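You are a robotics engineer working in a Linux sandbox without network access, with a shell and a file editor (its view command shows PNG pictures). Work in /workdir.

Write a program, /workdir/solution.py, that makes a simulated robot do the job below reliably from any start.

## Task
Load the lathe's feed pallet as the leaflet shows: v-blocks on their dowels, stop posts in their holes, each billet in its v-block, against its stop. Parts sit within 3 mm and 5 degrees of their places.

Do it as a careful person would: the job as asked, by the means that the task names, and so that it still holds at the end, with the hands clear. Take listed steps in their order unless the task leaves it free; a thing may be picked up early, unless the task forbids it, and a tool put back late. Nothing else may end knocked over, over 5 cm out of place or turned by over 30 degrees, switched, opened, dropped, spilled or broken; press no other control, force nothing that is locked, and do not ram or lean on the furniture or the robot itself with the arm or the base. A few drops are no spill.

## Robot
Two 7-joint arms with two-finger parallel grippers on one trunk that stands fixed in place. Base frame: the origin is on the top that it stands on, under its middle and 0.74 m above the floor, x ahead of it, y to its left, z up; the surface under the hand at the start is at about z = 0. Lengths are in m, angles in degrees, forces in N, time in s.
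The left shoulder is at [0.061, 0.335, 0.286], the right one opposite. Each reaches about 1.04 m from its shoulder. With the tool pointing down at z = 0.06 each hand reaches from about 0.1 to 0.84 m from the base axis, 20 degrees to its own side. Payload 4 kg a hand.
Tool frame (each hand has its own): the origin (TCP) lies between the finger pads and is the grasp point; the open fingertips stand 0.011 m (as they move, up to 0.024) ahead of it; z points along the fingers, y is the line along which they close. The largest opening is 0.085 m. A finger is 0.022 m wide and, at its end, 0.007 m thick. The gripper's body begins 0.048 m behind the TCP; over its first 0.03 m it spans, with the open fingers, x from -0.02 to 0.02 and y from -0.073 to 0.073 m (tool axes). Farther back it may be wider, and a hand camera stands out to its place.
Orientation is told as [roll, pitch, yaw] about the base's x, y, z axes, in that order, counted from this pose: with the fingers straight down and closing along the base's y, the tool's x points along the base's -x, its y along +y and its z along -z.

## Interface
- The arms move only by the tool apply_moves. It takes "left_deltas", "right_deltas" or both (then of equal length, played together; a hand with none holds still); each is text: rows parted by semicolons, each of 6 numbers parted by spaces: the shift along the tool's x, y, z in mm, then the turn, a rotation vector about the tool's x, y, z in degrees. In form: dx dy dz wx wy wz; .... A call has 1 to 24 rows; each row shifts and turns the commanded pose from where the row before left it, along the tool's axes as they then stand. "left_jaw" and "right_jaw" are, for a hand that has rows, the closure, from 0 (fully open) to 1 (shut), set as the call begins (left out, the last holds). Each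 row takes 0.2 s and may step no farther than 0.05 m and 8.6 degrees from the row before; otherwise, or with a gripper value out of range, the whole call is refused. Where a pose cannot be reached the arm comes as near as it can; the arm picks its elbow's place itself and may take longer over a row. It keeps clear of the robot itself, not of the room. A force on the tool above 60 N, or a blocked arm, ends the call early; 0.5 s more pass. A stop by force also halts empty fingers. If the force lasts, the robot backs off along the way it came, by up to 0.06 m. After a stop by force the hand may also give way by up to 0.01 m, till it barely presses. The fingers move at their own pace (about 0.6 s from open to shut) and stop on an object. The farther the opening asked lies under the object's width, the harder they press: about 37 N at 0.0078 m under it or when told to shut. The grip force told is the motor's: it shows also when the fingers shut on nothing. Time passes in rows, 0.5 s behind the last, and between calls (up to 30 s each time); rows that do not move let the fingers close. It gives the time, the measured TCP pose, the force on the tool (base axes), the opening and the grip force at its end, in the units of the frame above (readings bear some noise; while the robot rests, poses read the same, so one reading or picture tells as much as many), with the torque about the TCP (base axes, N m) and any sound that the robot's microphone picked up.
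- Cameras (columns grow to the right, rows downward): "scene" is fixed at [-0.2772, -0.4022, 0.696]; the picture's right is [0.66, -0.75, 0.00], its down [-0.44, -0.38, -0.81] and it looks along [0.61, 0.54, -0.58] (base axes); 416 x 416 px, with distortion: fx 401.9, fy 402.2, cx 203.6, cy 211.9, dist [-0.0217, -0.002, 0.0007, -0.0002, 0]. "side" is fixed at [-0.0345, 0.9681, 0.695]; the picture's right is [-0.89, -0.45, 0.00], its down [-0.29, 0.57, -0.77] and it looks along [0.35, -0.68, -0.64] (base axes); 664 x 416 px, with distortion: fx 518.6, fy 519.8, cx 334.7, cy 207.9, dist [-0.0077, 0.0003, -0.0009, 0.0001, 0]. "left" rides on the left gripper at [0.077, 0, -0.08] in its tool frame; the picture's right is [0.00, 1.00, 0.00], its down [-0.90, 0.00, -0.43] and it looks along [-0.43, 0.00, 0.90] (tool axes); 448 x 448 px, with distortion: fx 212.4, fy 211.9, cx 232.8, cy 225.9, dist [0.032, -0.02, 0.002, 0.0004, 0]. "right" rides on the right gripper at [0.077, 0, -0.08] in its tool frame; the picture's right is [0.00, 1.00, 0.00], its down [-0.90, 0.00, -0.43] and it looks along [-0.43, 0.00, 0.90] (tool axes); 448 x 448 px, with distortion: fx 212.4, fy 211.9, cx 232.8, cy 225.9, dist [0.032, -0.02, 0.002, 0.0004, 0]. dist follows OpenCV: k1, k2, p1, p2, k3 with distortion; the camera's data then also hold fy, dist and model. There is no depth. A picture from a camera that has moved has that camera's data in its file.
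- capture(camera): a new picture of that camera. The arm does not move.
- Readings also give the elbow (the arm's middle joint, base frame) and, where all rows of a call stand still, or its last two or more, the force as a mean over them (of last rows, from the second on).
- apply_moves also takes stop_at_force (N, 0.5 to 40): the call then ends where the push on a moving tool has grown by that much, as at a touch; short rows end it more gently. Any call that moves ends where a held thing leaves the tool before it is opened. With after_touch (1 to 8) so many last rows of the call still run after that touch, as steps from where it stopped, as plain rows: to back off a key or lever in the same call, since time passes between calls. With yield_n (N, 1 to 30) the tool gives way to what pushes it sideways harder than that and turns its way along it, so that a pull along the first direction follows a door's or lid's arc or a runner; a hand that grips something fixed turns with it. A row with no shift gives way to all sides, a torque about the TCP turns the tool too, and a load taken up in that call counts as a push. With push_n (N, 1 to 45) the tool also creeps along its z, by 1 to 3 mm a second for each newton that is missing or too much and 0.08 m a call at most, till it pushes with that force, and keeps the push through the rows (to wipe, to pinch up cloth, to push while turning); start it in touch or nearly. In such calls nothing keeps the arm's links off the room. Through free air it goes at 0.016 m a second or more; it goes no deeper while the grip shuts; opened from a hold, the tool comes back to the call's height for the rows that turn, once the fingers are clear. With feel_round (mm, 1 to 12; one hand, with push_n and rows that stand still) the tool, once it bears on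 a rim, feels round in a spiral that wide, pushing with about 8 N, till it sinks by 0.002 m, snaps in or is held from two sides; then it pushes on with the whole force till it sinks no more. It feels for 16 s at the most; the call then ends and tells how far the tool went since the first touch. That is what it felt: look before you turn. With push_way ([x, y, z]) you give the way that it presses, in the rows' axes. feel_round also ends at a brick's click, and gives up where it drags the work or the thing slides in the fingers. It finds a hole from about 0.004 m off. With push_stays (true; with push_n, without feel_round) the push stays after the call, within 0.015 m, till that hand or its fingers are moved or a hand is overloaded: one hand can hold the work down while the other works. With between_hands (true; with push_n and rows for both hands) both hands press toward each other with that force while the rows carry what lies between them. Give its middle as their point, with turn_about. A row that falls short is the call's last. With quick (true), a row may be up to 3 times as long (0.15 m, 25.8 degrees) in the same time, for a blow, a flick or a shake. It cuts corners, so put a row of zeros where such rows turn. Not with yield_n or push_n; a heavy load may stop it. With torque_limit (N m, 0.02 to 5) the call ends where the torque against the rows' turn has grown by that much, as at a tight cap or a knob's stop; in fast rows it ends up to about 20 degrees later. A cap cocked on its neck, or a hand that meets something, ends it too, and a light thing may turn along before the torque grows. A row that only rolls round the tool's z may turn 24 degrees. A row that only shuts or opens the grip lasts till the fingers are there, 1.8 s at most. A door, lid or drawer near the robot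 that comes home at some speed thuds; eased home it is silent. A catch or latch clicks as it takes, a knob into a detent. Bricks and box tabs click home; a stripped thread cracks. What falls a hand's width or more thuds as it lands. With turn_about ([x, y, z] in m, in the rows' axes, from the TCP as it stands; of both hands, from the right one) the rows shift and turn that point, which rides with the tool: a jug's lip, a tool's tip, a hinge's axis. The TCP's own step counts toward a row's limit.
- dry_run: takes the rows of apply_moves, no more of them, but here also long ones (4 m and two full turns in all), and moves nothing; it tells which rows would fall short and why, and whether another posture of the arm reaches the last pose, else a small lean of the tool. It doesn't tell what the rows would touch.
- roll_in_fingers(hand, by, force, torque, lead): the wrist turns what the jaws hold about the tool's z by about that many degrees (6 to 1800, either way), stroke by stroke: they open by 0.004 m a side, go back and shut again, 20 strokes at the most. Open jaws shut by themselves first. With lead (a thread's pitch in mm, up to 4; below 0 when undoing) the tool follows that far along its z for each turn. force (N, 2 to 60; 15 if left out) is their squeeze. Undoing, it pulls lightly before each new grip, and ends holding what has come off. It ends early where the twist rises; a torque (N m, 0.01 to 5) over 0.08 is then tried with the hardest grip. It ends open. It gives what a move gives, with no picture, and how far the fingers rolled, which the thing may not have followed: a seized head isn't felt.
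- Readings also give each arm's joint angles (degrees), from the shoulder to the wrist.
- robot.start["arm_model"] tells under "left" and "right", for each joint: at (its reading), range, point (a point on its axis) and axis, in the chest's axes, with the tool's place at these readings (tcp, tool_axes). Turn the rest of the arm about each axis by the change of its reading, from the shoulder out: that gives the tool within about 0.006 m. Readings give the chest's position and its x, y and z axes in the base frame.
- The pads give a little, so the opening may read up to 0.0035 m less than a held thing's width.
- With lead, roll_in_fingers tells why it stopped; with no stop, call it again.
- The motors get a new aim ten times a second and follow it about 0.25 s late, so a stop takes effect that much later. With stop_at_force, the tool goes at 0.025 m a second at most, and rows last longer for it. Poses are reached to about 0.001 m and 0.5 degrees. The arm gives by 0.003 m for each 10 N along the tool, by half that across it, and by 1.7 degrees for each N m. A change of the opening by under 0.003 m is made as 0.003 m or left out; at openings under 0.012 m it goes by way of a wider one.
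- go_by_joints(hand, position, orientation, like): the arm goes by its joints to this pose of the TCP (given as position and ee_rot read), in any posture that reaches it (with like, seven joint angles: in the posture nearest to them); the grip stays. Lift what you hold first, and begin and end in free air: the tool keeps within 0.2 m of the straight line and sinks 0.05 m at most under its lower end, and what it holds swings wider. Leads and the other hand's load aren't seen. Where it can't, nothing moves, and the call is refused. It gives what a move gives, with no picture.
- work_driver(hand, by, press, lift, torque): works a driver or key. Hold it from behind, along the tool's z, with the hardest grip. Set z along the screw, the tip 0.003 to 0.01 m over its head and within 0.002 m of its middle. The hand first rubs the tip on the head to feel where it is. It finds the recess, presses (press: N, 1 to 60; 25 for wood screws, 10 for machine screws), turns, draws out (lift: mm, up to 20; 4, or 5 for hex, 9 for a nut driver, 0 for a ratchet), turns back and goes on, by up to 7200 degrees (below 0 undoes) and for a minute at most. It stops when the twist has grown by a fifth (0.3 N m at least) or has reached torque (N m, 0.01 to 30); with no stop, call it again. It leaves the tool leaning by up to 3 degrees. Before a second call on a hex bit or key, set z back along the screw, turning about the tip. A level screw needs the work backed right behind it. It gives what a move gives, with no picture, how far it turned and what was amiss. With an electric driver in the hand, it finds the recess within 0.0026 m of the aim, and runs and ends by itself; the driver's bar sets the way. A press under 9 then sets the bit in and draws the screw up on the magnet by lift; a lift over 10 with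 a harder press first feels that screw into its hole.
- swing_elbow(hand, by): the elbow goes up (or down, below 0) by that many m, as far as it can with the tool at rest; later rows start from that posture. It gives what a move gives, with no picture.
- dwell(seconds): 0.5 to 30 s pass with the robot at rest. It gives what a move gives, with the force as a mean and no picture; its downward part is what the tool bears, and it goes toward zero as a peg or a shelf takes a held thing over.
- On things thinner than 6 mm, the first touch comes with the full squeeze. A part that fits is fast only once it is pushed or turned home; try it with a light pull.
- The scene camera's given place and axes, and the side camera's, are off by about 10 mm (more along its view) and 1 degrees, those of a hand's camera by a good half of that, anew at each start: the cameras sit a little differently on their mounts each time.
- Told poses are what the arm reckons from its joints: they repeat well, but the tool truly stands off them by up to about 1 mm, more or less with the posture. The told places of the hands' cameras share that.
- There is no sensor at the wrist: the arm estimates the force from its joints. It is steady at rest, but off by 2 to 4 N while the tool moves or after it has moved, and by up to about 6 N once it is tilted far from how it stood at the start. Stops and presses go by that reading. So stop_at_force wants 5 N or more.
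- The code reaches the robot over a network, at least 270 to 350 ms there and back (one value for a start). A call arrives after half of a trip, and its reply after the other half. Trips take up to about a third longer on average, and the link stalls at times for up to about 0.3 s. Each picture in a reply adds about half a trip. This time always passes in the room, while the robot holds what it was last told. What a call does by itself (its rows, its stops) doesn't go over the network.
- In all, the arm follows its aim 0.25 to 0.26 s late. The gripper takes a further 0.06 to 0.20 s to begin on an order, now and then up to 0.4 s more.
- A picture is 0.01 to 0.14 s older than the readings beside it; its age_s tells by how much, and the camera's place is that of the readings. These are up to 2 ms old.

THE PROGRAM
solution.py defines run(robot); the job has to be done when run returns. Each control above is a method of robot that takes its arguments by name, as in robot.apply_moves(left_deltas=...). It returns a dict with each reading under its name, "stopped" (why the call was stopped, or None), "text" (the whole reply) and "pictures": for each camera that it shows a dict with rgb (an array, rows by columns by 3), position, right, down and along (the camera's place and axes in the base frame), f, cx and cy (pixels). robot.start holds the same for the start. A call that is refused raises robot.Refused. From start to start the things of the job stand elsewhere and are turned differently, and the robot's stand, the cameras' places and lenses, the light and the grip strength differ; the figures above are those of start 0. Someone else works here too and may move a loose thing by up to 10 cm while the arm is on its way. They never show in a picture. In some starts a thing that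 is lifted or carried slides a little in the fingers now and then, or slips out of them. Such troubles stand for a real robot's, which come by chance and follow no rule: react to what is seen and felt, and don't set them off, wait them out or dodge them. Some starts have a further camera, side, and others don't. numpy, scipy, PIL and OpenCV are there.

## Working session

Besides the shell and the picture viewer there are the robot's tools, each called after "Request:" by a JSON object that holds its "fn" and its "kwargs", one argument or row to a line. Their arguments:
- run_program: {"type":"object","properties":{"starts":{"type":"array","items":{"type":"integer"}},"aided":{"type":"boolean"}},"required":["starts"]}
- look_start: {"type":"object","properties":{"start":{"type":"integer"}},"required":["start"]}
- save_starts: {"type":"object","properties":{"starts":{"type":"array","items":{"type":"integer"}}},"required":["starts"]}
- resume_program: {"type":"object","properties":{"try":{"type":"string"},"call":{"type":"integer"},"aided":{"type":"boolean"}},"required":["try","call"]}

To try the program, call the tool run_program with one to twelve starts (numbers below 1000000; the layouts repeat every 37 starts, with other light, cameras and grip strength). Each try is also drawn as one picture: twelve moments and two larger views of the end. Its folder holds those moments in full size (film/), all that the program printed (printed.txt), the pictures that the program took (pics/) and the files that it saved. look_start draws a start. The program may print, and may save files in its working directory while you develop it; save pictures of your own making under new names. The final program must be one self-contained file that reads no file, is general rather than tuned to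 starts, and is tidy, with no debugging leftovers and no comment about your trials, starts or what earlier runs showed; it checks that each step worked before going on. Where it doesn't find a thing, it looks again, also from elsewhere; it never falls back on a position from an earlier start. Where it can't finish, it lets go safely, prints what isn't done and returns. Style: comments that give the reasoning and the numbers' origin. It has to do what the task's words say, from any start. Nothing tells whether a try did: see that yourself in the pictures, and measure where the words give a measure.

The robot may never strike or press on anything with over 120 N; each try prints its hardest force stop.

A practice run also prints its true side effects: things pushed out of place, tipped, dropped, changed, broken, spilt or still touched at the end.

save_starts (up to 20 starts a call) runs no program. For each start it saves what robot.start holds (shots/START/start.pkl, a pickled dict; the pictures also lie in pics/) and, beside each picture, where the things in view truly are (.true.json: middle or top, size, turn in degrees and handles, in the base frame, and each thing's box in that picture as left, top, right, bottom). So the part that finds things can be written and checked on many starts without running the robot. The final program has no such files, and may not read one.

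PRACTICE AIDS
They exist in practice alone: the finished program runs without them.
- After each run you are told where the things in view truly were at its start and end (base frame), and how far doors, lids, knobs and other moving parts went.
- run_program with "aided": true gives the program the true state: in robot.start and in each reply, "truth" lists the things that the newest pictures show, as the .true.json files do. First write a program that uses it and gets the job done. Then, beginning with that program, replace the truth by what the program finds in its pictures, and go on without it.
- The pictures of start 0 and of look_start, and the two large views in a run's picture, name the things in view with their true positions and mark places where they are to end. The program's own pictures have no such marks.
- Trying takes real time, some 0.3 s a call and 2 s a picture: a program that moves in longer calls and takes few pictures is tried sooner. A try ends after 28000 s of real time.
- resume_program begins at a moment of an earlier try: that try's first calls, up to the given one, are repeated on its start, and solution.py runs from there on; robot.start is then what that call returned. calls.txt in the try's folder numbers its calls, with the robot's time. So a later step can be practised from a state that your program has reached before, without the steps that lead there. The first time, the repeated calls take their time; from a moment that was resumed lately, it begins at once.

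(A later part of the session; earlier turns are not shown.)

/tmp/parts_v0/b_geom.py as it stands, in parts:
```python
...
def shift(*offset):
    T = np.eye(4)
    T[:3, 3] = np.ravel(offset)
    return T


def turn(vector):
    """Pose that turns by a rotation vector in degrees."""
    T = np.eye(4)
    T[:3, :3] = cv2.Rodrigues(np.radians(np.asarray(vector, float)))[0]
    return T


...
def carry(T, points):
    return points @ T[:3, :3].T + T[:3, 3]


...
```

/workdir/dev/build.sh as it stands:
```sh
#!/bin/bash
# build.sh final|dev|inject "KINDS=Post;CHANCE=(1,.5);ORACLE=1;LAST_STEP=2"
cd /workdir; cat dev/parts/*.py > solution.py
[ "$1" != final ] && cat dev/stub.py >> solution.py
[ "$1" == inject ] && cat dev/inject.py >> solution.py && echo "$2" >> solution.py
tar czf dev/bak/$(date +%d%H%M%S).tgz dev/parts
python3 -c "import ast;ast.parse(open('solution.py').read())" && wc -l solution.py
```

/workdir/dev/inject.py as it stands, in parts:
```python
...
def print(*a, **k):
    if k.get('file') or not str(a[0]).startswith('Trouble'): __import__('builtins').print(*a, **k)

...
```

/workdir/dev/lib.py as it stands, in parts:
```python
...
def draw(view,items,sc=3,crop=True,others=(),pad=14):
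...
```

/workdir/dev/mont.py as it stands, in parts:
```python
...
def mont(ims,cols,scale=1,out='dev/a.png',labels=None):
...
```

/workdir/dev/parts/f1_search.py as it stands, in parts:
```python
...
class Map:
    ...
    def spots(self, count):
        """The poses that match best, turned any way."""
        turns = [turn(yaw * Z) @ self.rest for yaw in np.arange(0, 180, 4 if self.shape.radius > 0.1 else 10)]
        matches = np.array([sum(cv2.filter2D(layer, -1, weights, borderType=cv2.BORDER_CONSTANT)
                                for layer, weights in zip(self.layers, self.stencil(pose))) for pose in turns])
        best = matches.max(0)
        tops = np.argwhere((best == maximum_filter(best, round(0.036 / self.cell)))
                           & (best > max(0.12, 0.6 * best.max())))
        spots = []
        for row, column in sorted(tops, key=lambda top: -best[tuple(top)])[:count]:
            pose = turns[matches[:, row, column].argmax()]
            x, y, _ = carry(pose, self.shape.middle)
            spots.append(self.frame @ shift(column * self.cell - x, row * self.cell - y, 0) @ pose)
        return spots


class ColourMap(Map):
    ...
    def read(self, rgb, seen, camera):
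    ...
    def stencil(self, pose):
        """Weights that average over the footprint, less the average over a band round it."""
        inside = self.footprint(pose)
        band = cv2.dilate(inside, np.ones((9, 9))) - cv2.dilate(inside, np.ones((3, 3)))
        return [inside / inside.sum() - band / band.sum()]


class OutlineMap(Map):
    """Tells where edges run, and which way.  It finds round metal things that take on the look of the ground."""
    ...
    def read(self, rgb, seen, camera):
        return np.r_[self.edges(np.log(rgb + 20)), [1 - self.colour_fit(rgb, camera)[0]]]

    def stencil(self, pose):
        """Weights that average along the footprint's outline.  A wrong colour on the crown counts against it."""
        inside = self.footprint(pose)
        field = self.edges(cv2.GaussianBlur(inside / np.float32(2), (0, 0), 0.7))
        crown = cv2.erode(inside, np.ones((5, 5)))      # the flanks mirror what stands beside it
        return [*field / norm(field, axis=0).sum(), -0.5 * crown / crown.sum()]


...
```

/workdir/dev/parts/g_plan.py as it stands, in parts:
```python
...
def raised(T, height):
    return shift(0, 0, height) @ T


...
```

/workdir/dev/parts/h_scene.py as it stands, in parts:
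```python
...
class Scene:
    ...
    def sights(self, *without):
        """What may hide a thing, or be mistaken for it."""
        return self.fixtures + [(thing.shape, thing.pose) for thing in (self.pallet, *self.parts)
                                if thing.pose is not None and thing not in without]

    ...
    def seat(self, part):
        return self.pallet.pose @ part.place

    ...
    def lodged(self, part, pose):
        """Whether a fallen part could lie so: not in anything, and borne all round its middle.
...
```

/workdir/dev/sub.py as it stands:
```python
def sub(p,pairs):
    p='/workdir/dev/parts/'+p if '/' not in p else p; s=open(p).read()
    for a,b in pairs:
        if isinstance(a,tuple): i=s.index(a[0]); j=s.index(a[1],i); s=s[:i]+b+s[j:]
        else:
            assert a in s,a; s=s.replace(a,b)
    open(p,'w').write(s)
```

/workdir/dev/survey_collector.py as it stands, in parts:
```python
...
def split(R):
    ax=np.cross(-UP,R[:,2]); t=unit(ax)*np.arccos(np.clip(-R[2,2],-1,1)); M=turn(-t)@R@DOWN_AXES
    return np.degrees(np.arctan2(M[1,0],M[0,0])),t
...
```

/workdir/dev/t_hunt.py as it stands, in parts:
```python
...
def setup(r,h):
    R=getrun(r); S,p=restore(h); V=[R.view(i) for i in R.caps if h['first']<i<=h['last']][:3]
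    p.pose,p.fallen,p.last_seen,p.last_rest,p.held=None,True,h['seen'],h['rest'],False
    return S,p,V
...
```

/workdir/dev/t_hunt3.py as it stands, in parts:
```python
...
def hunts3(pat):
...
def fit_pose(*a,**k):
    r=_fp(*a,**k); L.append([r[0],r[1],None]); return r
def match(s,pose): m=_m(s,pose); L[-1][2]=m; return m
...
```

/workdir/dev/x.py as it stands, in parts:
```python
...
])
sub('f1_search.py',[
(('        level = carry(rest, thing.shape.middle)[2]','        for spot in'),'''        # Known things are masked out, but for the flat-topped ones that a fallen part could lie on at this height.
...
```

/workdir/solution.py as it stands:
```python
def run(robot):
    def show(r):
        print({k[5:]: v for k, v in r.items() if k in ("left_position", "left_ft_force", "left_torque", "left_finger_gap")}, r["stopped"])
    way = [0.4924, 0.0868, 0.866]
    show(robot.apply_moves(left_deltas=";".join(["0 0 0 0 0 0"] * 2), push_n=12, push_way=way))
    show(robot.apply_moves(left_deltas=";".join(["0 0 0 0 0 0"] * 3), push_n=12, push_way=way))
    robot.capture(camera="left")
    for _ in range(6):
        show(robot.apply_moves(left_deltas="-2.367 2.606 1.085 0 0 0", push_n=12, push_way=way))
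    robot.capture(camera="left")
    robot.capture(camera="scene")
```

```bash
cd /workdir && dev/build.sh final && cat > dev/t_a.py <<'E'
import sys; sys.argv=['x']
exec(open('/workdir/dev/t_hunt3.py').read().split("if __name__")[0])
H=hunts3('040_start531')
k=[i for i,(r,h) in enumerate(H) if h['part']==9][0]
r,h=H[k]; S,p,V=setup(r,h)
others=S.sights(p,S.pallet); area=(shift(h['seen']*(1,1,0)),.22,.22)
L.append([0,0,0])
rest=raised(p.rests[0][0],PLATE_TOP+GROOVE+.003)
lv=carry(rest,p.shape.middle)[2]+.008
masked=[(s,T) for s,T in others if s.barrel or carry(T,s.corners)[:,2].max()>lv]
g=OutlineMap(p,rest,V,area,masked)
print([t for t in V[0].truth if 'white' in t['name'] or ('post' in t['name'] and abs(t['centre'][1]-.367)<.01)])
ims=[]
for b in S.parts[:5]:
  for y in (-.02,-.01,0,.01,.02):
    for f in (90,-90):
        U=S.seat(b)@shift(0,y,GROOVE+POST_RADIUS*2**.5)@turn(f*X)@shift(-p.shape.middle)
        T,s=fit_pose(V,p.shape,U,np.multiply(ANY_WAY,.3),others)
        print(b.name,y,f,(carry(T,p.shape.middle)*1e3).round(),round(s,2),round(g.match(T),2),S.lodged(p,T))
        if b.station==4 and y==0: ims+=[draw(v,[(p.shape,T)],4,others=others) for v in V]
for i,im in enumerate(ims): cv2.imwrite(f'/tmp/i{i}.png',cv2.resize(im,(360,360)))
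mont([f'/tmp/i{i}.png' for i in range(len(ims))],3,1)
E
python3 dev/t_a.py
```

```text
2011 solution.py
[{'name': 'stop post', 'centre': [0.205, 0.367, 0.044], 'size': [0.016, 0.016, 0.065], 'yaw': -84.0, 'tilt': 90, 'foot_top_z': [0.035, 0.054]}, {'name': 'white v-block', 'centre': [0.211, 0.368, 0.031], 'size': [0.048, 0.074, 0.025], 'yaw': -84.0, 'tilt': 0, 'foot_top_z': [0.019, 0.044]}]
blue v-block -0.02 90 [261.  68.  45.] 0.07 -0.11 True
blue v-block -0.02 -90 [261.  68.  45.] 0.0 -0.14 True
blue v-block -0.01 90 [251.  67.  45.] 0.0 -0.16 True
blue v-block -0.01 -90 [251.  67.  45.] 0.2 -0.18 True
blue v-block 0 90 [241.  66.  45.] 0.22 -0.19 True
blue v-block 0 -90 [241.  66.  45.] 0.0 -0.21 True
blue v-block 0.01 90 [230.  65.  45.] 0.51 -0.21 True
blue v-block 0.01 -90 [230.  65.  45.] 0.38 -0.19 True
blue v-block 0.02 90 [221.  64.  45.] 0.14 -0.17 True
blue v-block 0.02 -90 [220.  65.  45.] 0.34 -0.14 True
green v-block -0.02 90 [253. 144.  44.] 0.24 -0.1 True
green v-block -0.02 -90 [253. 144.  44.] 0.4 -0.11 True
green v-block -0.01 90 [243. 143.  44.] 0.28 -0.13 True
green v-block -0.01 -90 [243. 143.  44.] 0.28 -0.14 True
green v-block 0 90 [232. 143.  44.] 0.32 -0.14 True
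green v-block 0 -90 [234. 143.  44.] 0.47 -0.16 True
green v-block 0.01 90 [222. 141.  44.] 0.61 -0.13 True
green v-block 0.01 -90 [223. 141.  44.] 0.42 -0.13 True
green v-block 0.02 90 [213. 140.  44.] 0.26 -0.1 False
green v-block 0.02 -90 [213. 140.  44.] 0.23 -0.1 True
red v-block -0.02 90 [245. 219.  44.] 0.14 -0.22 True
red v-block -0.02 -90 [244. 220.  45.] 0.25 -0.22 True
red v-block -0.01 90 [232. 219.  44.] 0.26 -0.25 True
red v-block -0.01 -90 [235. 219.  45.] 0.23 -0.25 True
red v-block 0 90 [227. 218.  43.] 0.28 -0.23 True
red v-block 0 -90 [226. 217.  44.] 0.24 -0.24 True
red v-block 0.01 90 [215. 215.  46.] 0.32 -0.14 True
red v-block 0.01 -90 [215. 218.  44.] 0.28 -0.17 True
red v-block 0.02 90 [204. 215.  46.] 0.22 -0.14 True
red v-block 0.02 -90 [205. 216.  44.] 0.21 -0.15 True
yellow v-block -0.02 90 [237. 292.  47.] 0.24 -0.29 True
yellow v-block -0.02 -90 [237. 294.  45.] 0.36 -0.35 True
yellow v-block -0.01 90 [227. 296.  43.] 0.43 -0.32 True
yellow v-block -0.01 -90 [227. 292.  45.] 0.38 -0.36 True
yellow v-block 0 90 [221. 290.  45.] 0.38 -0.3 True
yellow v-block 0 -90 [221. 290.  44.] 0.37 -0.3 True
yellow v-block 0.01 90 [208. 291.  46.] 0.38 -0.29 True
yellow v-block 0.01 -90 [209. 290.  45.] 0.33 -0.28 True
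yellow v-block 0.02 90 [198. 290.  45.] 0.27 -0.25 False
yellow v-block 0.02 -90 [196. 292.  44.] 0.22 -0.19 True
white v-block -0.02 90 [229. 370.  44.] 0.34 0.22 True
white v-block -0.02 -90 [228. 370.  44.] 0.45 0.22 True
white v-block -0.01 90 [218. 370.  45.] 0.51 0.33 True
white v-block -0.01 -90 [219. 370.  45.] 0.55 0.26 True
white v-block 0 90 [205. 370.  47.] 0.56 0.33 True
white v-block 0 -90 [206. 369.  46.] 0.62 0.32 True
white v-block 0.01 90 [203. 370.  46.] 0.56 0.37 True
white v-block 0.01 -90 [204. 366.  45.] 0.66 0.35 True
white v-block 0.02 90 [192. 367.  42.] 0.6 0.27 True
white v-block 0.02 -90 [191. 366.  42.] 0.52 0.23 True
```

View /workdir/dev/a.png

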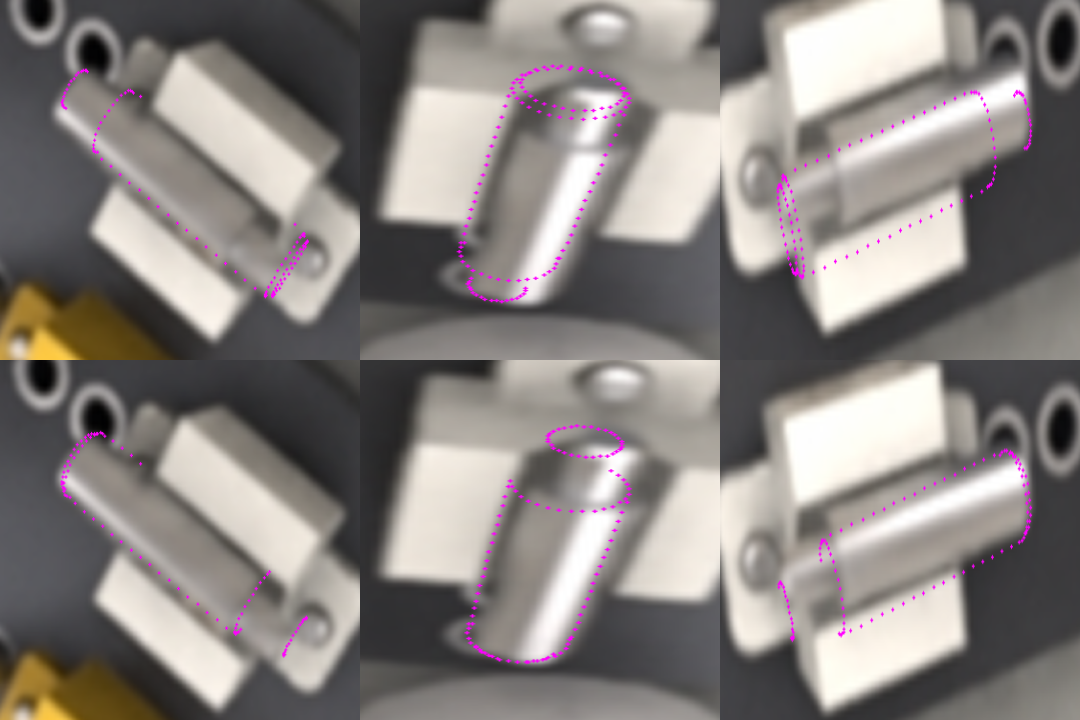

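```bash
cd /workdir && (time python3 dev/t_hunt3.py '040_*') > /tmp/h040_base.txt 2>&1; cat /tmp/h040_base.txt | cut -c1-400
```

```text
Counter({'ok': 56, 'OFF': 2, 'none': 2, 'MISS': 2}) time [14.31 19.32]
OFF 0 519 stop post 1 [([0.374, 0.009, 0.008], 90)] found [376.   8.  14.] up -0.05 best true 0.29
MISS 25 531 stop post 5 [([0.205, 0.367, 0.044], 90)]  best true 0.00
OFF 29 535 stop post 2 [([0.459, 0.133, 0.026], 90)] found [455. 133.  27.] up 0.03 best true 0.28
MISS 42 543 stop post 1 [([0.543, 0.11, 0.028], 137)]  best true 0.00
true [0.15 0.16 0.17 0.17 0.17 0.19 0.2  0.23 0.23 0.23 0.23 0.23 0.24 0.24]
false [(6, 0.16, [520.0, -15.0, 52.0]), (12, 0.28, [323.0, 404.0, 34.0]), (37, 0.15, [340.0, 59.0, 49.0])]

real	7m31.634s
user	14m27.243s
sys	0m2.367s
```

```bash
cd /workdir && cat > dev/t_a.py <<'E'
import sys; sys.argv=['x']
exec(open('/workdir/dev/t_hunt3.py').read().split("if __name__")[0])
H=hunts3('040_*')
def spots(self, count, window):
        turns = [turn(yaw * Z) @ self.rest for yaw in np.arange(0, 180, 4 if self.shape.radius > 0.1 else 10)]
        matches = np.array([sum(cv2.filter2D(layer, -1, weights, borderType=cv2.BORDER_CONSTANT)
                                for layer, weights in zip(self.layers, self.stencil(pose))) for pose in turns])
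        best = matches.max(0)
        tops = np.argwhere((best == maximum_filter(best, round(window / self.cell)))
                           & (best > max(0.12, 0.6 * best.max())))
        return [((carry(self.frame,np.array([c,r,0])*self.cell)[:2]*1e3).round().tolist(),round(float(best[r,c]),2)) for r,c in sorted(tops, key=lambda top: -best[tuple(top)])[:count]]
r,h=H[25]; S,p,V=setup(r,h)
others=S.sights(p,S.pallet); area=(shift(h['seen']*(1,1,0)),.22,.22)
rest=raised(p.rests[0][0],PLATE_TOP+GROOVE+.003)
lv=carry(rest,p.shape.middle)[2]+.008
masked=[(s,T) for s,T in others if s.barrel or carry(T,s.corners)[:,2].max()>lv]
g=OutlineMap(p,rest,V,area,masked)
for w in (.036,.028,.024,.02,.016,.012): print(w,spots(g,10,w))
E
python3 dev/t_a.py
```

```text
0.036 [([202.0, 351.0], 0.45), ([198.0, 382.0], 0.41), ([205.0, 409.0], 0.27)]
0.028 [([202.0, 351.0], 0.45), ([198.0, 382.0], 0.41), ([202.0, 367.0], 0.41), ([205.0, 409.0], 0.27)]
0.024 [([202.0, 351.0], 0.45), ([198.0, 382.0], 0.41), ([202.0, 367.0], 0.41), ([205.0, 409.0], 0.27)]
0.02 [([202.0, 351.0], 0.45), ([198.0, 382.0], 0.41), ([202.0, 367.0], 0.41), ([205.0, 409.0], 0.27)]
0.016 [([202.0, 351.0], 0.45), ([198.0, 382.0], 0.41), ([202.0, 367.0], 0.41), ([214.0, 369.0], 0.36), ([210.0, 385.0], 0.34), ([189.0, 365.0], 0.32), ([222.0, 385.0], 0.32), ([205.0, 409.0], 0.27)]
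0.012 [([202.0, 351.0], 0.45), ([198.0, 382.0], 0.41), ([202.0, 367.0], 0.41), ([214.0, 369.0], 0.36), ([210.0, 385.0], 0.34), ([189.0, 365.0], 0.32), ([222.0, 385.0], 0.32), ([226.0, 350.0], 0.31), ([205.0, 409.0], 0.27), ([218.0, 410.0], 0.27)]
```

```bash
cd /workdir && cat > /tmp/e.py <<'E'
exec(open('/workdir/dev/sub.py').read())
sub('f1_search.py',[("""        tops = np.argwhere((best == maximum_filter(best, round(0.036 / self.cell)))
                           & (best > max(0.12, 0.6 * best.max())))
""","""        # A peak hides lesser ones within 18 mm; for a post 14, or a v-block's cheeks would hide one in its groove.
        window = min(round(0.036 / self.cell), 21)
        tops = np.argwhere((best == maximum_filter(best, window)) & (best > max(0.12, 0.6 * best.max())))
""")])
E
python3 /tmp/e.py; (time python3 dev/t_hunt3.py '040_*') > /tmp/h040_new.txt 2>&1; cat /tmp/h040_new.txt | cut -c1-400
```

```text
Counter({'ok': 57, 'OFF': 2, 'none': 2, 'MISS': 1}) time [15.87 21.8 ]
OFF 0 519 stop post 1 [([0.374, 0.009, 0.008], 90)] found [376.   8.  14.] up -0.05 best true 0.29
OFF 29 535 stop post 2 [([0.459, 0.133, 0.026], 90)] found [455. 133.  27.] up 0.03 best true 0.28
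MISS 42 543 stop post 1 [([0.543, 0.11, 0.028], 137)]  best true 0.00
true [0.15 0.16 0.17 0.17 0.17 0.19 0.2  0.23 0.23 0.23 0.23 0.23 0.23 0.24]
false [(6, 0.16, [520.0, -15.0, 52.0]), (12, 0.28, [323.0, 404.0, 34.0]), (37, 0.15, [340.0, 59.0, 49.0])]

real	8m31.176s
user	16m18.622s
sys	0m2.580s
```

```bash
cd /workdir && (nohup sh -c "python3 dev/t_hunt3.py '035_*' > /tmp/h035_new.txt 2>&1" >/dev/null 2>&1 &) ; dev/build.sh inject "CHANCE={Block:(),Post:(),Billet:()};ORACLE=0;LAST_STEP=2;FROM=('040_start531',391)"; tail -5 solution.py
```

```text
2182 solution.py
    for h, a in s.arms.items(): a.camera.mount, a.camera.bench = R.M[h].mount, R.M[h].bench
    STATE['mounts'] += [R.M['right'].mount, R.M['left'].mount]; say('mount 0.9'); say('mount 0.9')
    s.working = s.arms[sn['side']]; S.parts[sn['part']].last_seen = [h for h in pickle.load(open(R.d + '/state.pkl', 'rb'))['hunts'] if h['first'] >= FROM[1]][0]['seen']
Job.begin = begin
CHANCE={Block:(),Post:(),Billet:()};ORACLE=0;LAST_STEP=2;FROM=('040_start531',391)
```

Request:
{"fn": "resume_program", "kwargs": {
  "try": "040_start531",
  "call": 391,
  "aided": true
}}

```text
start 531: the program ran to its end; ended at 1252 s after 50 calls; force stops 0; side effects: none; picture: runs/043_start531/film.png
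truly, at the start (base frame, m): pallet plate middle [0.222, 0.216, 0.015], turned 95.0 degrees; blue v-block middle [0.448, 0.471, 0.017], turned -100.0 degrees; stop post middle [0.465, 0.288, 0.038], turned -90.0 degrees; aluminium billet middle [0.341, -0.098, 0.032], turned -100.0 degrees; green v-block middle [0.342, 0.693, 0.013], turned -106.0 degrees; stop post middle [0.465, 0.244, 0.038], turned -90.0 degrees; copper billet middle [0.512, -0.219, 0.014], turned -40.0 degrees; red v-block middle [0.511, 0.592, 0.016], turned -20.0 degrees; stop post middle [0.465, 0.2, 0.038], turned -90.0 degrees; nylon billet middle [0.208, -0.216, 0.02], turned -2.0 degrees; yellow v-block middle [0.31, 0.481, 0.014], turned -71.0 degrees; stop post middle [0.465, 0.156, 0.038], turned -90.0 degrees; steel billet middle [0.595, -0.103, 0.016], turned -47.0 degrees; white v-block middle [0.405, 0.384, 0.012], turned -83.0 degrees; stop post middle [0.465, 0.112, 0.038], turned -90.0 degrees; brass billet middle [0.289, -0.265, 0.013], turned 178.0 degrees
truly, at the end (base frame, m): pallet plate middle [0.222, 0.216, 0.015], turned 95.0 degrees; blue v-block middle [0.239, 0.065, 0.036], turned -85.0 degrees; stop post middle [0.143, 0.362, 0.039], turned -125.0 degrees; aluminium billet middle [0.341, -0.098, 0.032], turned -100.0 degrees; green v-block middle [0.232, 0.141, 0.032], turned -85.0 degrees; stop post middle [0.17, 0.287, 0.039], turned 113.0 degrees; copper billet middle [0.512, -0.219, 0.014], turned -40.0 degrees; red v-block middle [0.225, 0.216, 0.035], turned -85.0 degrees; stop post middle [0.157, 0.211, 0.039], turned -46.0 degrees; nylon billet middle [0.208, -0.216, 0.02], turned -2.0 degrees; yellow v-block middle [0.218, 0.292, 0.033], turned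 -85.0 degrees; stop post middle [0.184, 0.137, 0.039], turned 92.0 degrees; steel billet middle [0.595, -0.103, 0.016], turned -47.0 degrees; white v-block middle [0.211, 0.367, 0.031], turned -85.0 degrees; stop post middle [0.171, 0.059, 0.039], turned 66.0 degrees; brass billet middle [0.289, -0.265, 0.013], turned 178.0 degrees
Not done: aluminium billet, nylon billet, brass billet, copper billet, steel billet
```

```bash
cd /workdir && dev/build.sh final; for i in $(seq 56); do pgrep -f t_hunt3 >/dev/null || break; sleep 10; done; cut -c1-400 /tmp/h035_new.txt
```

```text
2012 solution.py
Counter({'ok': 46, 'none': 8, 'OFF': 2, 'MISS': 1, 'FALSE': 1}) time [15.79 22.38]
OFF 5 445 stop post 5 [([0.351, -0.078, 0.033], 0)] found [346. -78.  33.] up 1.00 best true 0.25
MISS 12 447 stop post 1 [([0.006, 0.052, 0.008], 90)]  best true 0.00
FALSE 15 447 stop post 1 [] found [409. -88.  26.] up 0.03 best true 0.00
OFF 45 473 stop post 1 [([0.439, 0.2, 0.008], 90)] found [441. 201.  13.] up -0.11 best true 0.15
true [0.15 0.15 0.17 0.17 0.19 0.2  0.2  0.2  0.21 0.22 0.22 0.23 0.23 0.23]
false [(15, 0.17, [406.0, -89.0, 27.0]), (36, 0.14, [306.0, 39.0, 35.0])]
```

```bash
cd /workdir && cp dev/parts/f1_search.py /tmp/f1_new.py && sed -i 's/window = min(round(0.036 \/ self.cell), 21)/window = round(0.036 \/ self.cell)/' dev/parts/f1_search.py && python3 dev/t_hunt3.py '035_*' 5 12 15 36 45 | cut -c1-300; cp /tmp/f1_new.py dev/parts/f1_search.py; grep -n "window" dev/parts/f1_search.py
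```

```text
Counter({'OFF': 2, 'MISS': 1, 'FALSE': 1, 'ok': 1}) time [12.03 12.52]
OFF 5 445 stop post 5 [([0.351, -0.078, 0.033], 0)] found [346. -78.  33.] up 1.00 best true 0.25
MISS 12 447 stop post 1 [([0.006, 0.052, 0.008], 90)]  best true 0.00
FALSE 15 447 stop post 1 [] found [409. -88.  26.] up 0.03 best true 0.00
ok 36 461 stop post 3 [([0.388, 0.068, 0.008], 90)] found [390.  67.   8.] up 0.00 best true 0.23
OFF 45 473 stop post 1 [([0.439, 0.2, 0.008], 90)] found [441. 201.  13.] up -0.11 best true 0.15
true [0.15 0.23 0.25]
false [(15, 0.17, [406.0, -89.0, 27.0]), (36, 0.14, [306.0, 39.0, 35.0])]
81:        window = min(round(0.036 / self.cell), 21)
82:        tops = np.argwhere((best == maximum_filter(best, window)) & (best > max(0.12, 0.6 * best.max())))
```

```bash
cd /workdir && dev/build.sh final && diff solution.py dev/bak/final_039.py; cp solution.py dev/bak/final_044.py; awk 'length>120' solution.py | wc -l; python3 -m pyflakes solution.py 2>/dev/null
```

```text
2012 solution.py
836,838c836,837
<         # A peak hides lesser ones within 18 mm; for a post 14, or a v-block's cheeks would hide one in its groove.
<         window = min(round(0.036 / self.cell), 21)
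<         tops = np.argwhere((best == maximum_filter(best, window)) & (best > max(0.12, 0.6 * best.max())))
---
>         tops = np.argwhere((best == maximum_filter(best, round(0.036 / self.cell)))
>                            & (best > max(0.12, 0.6 * best.max())))
0
```

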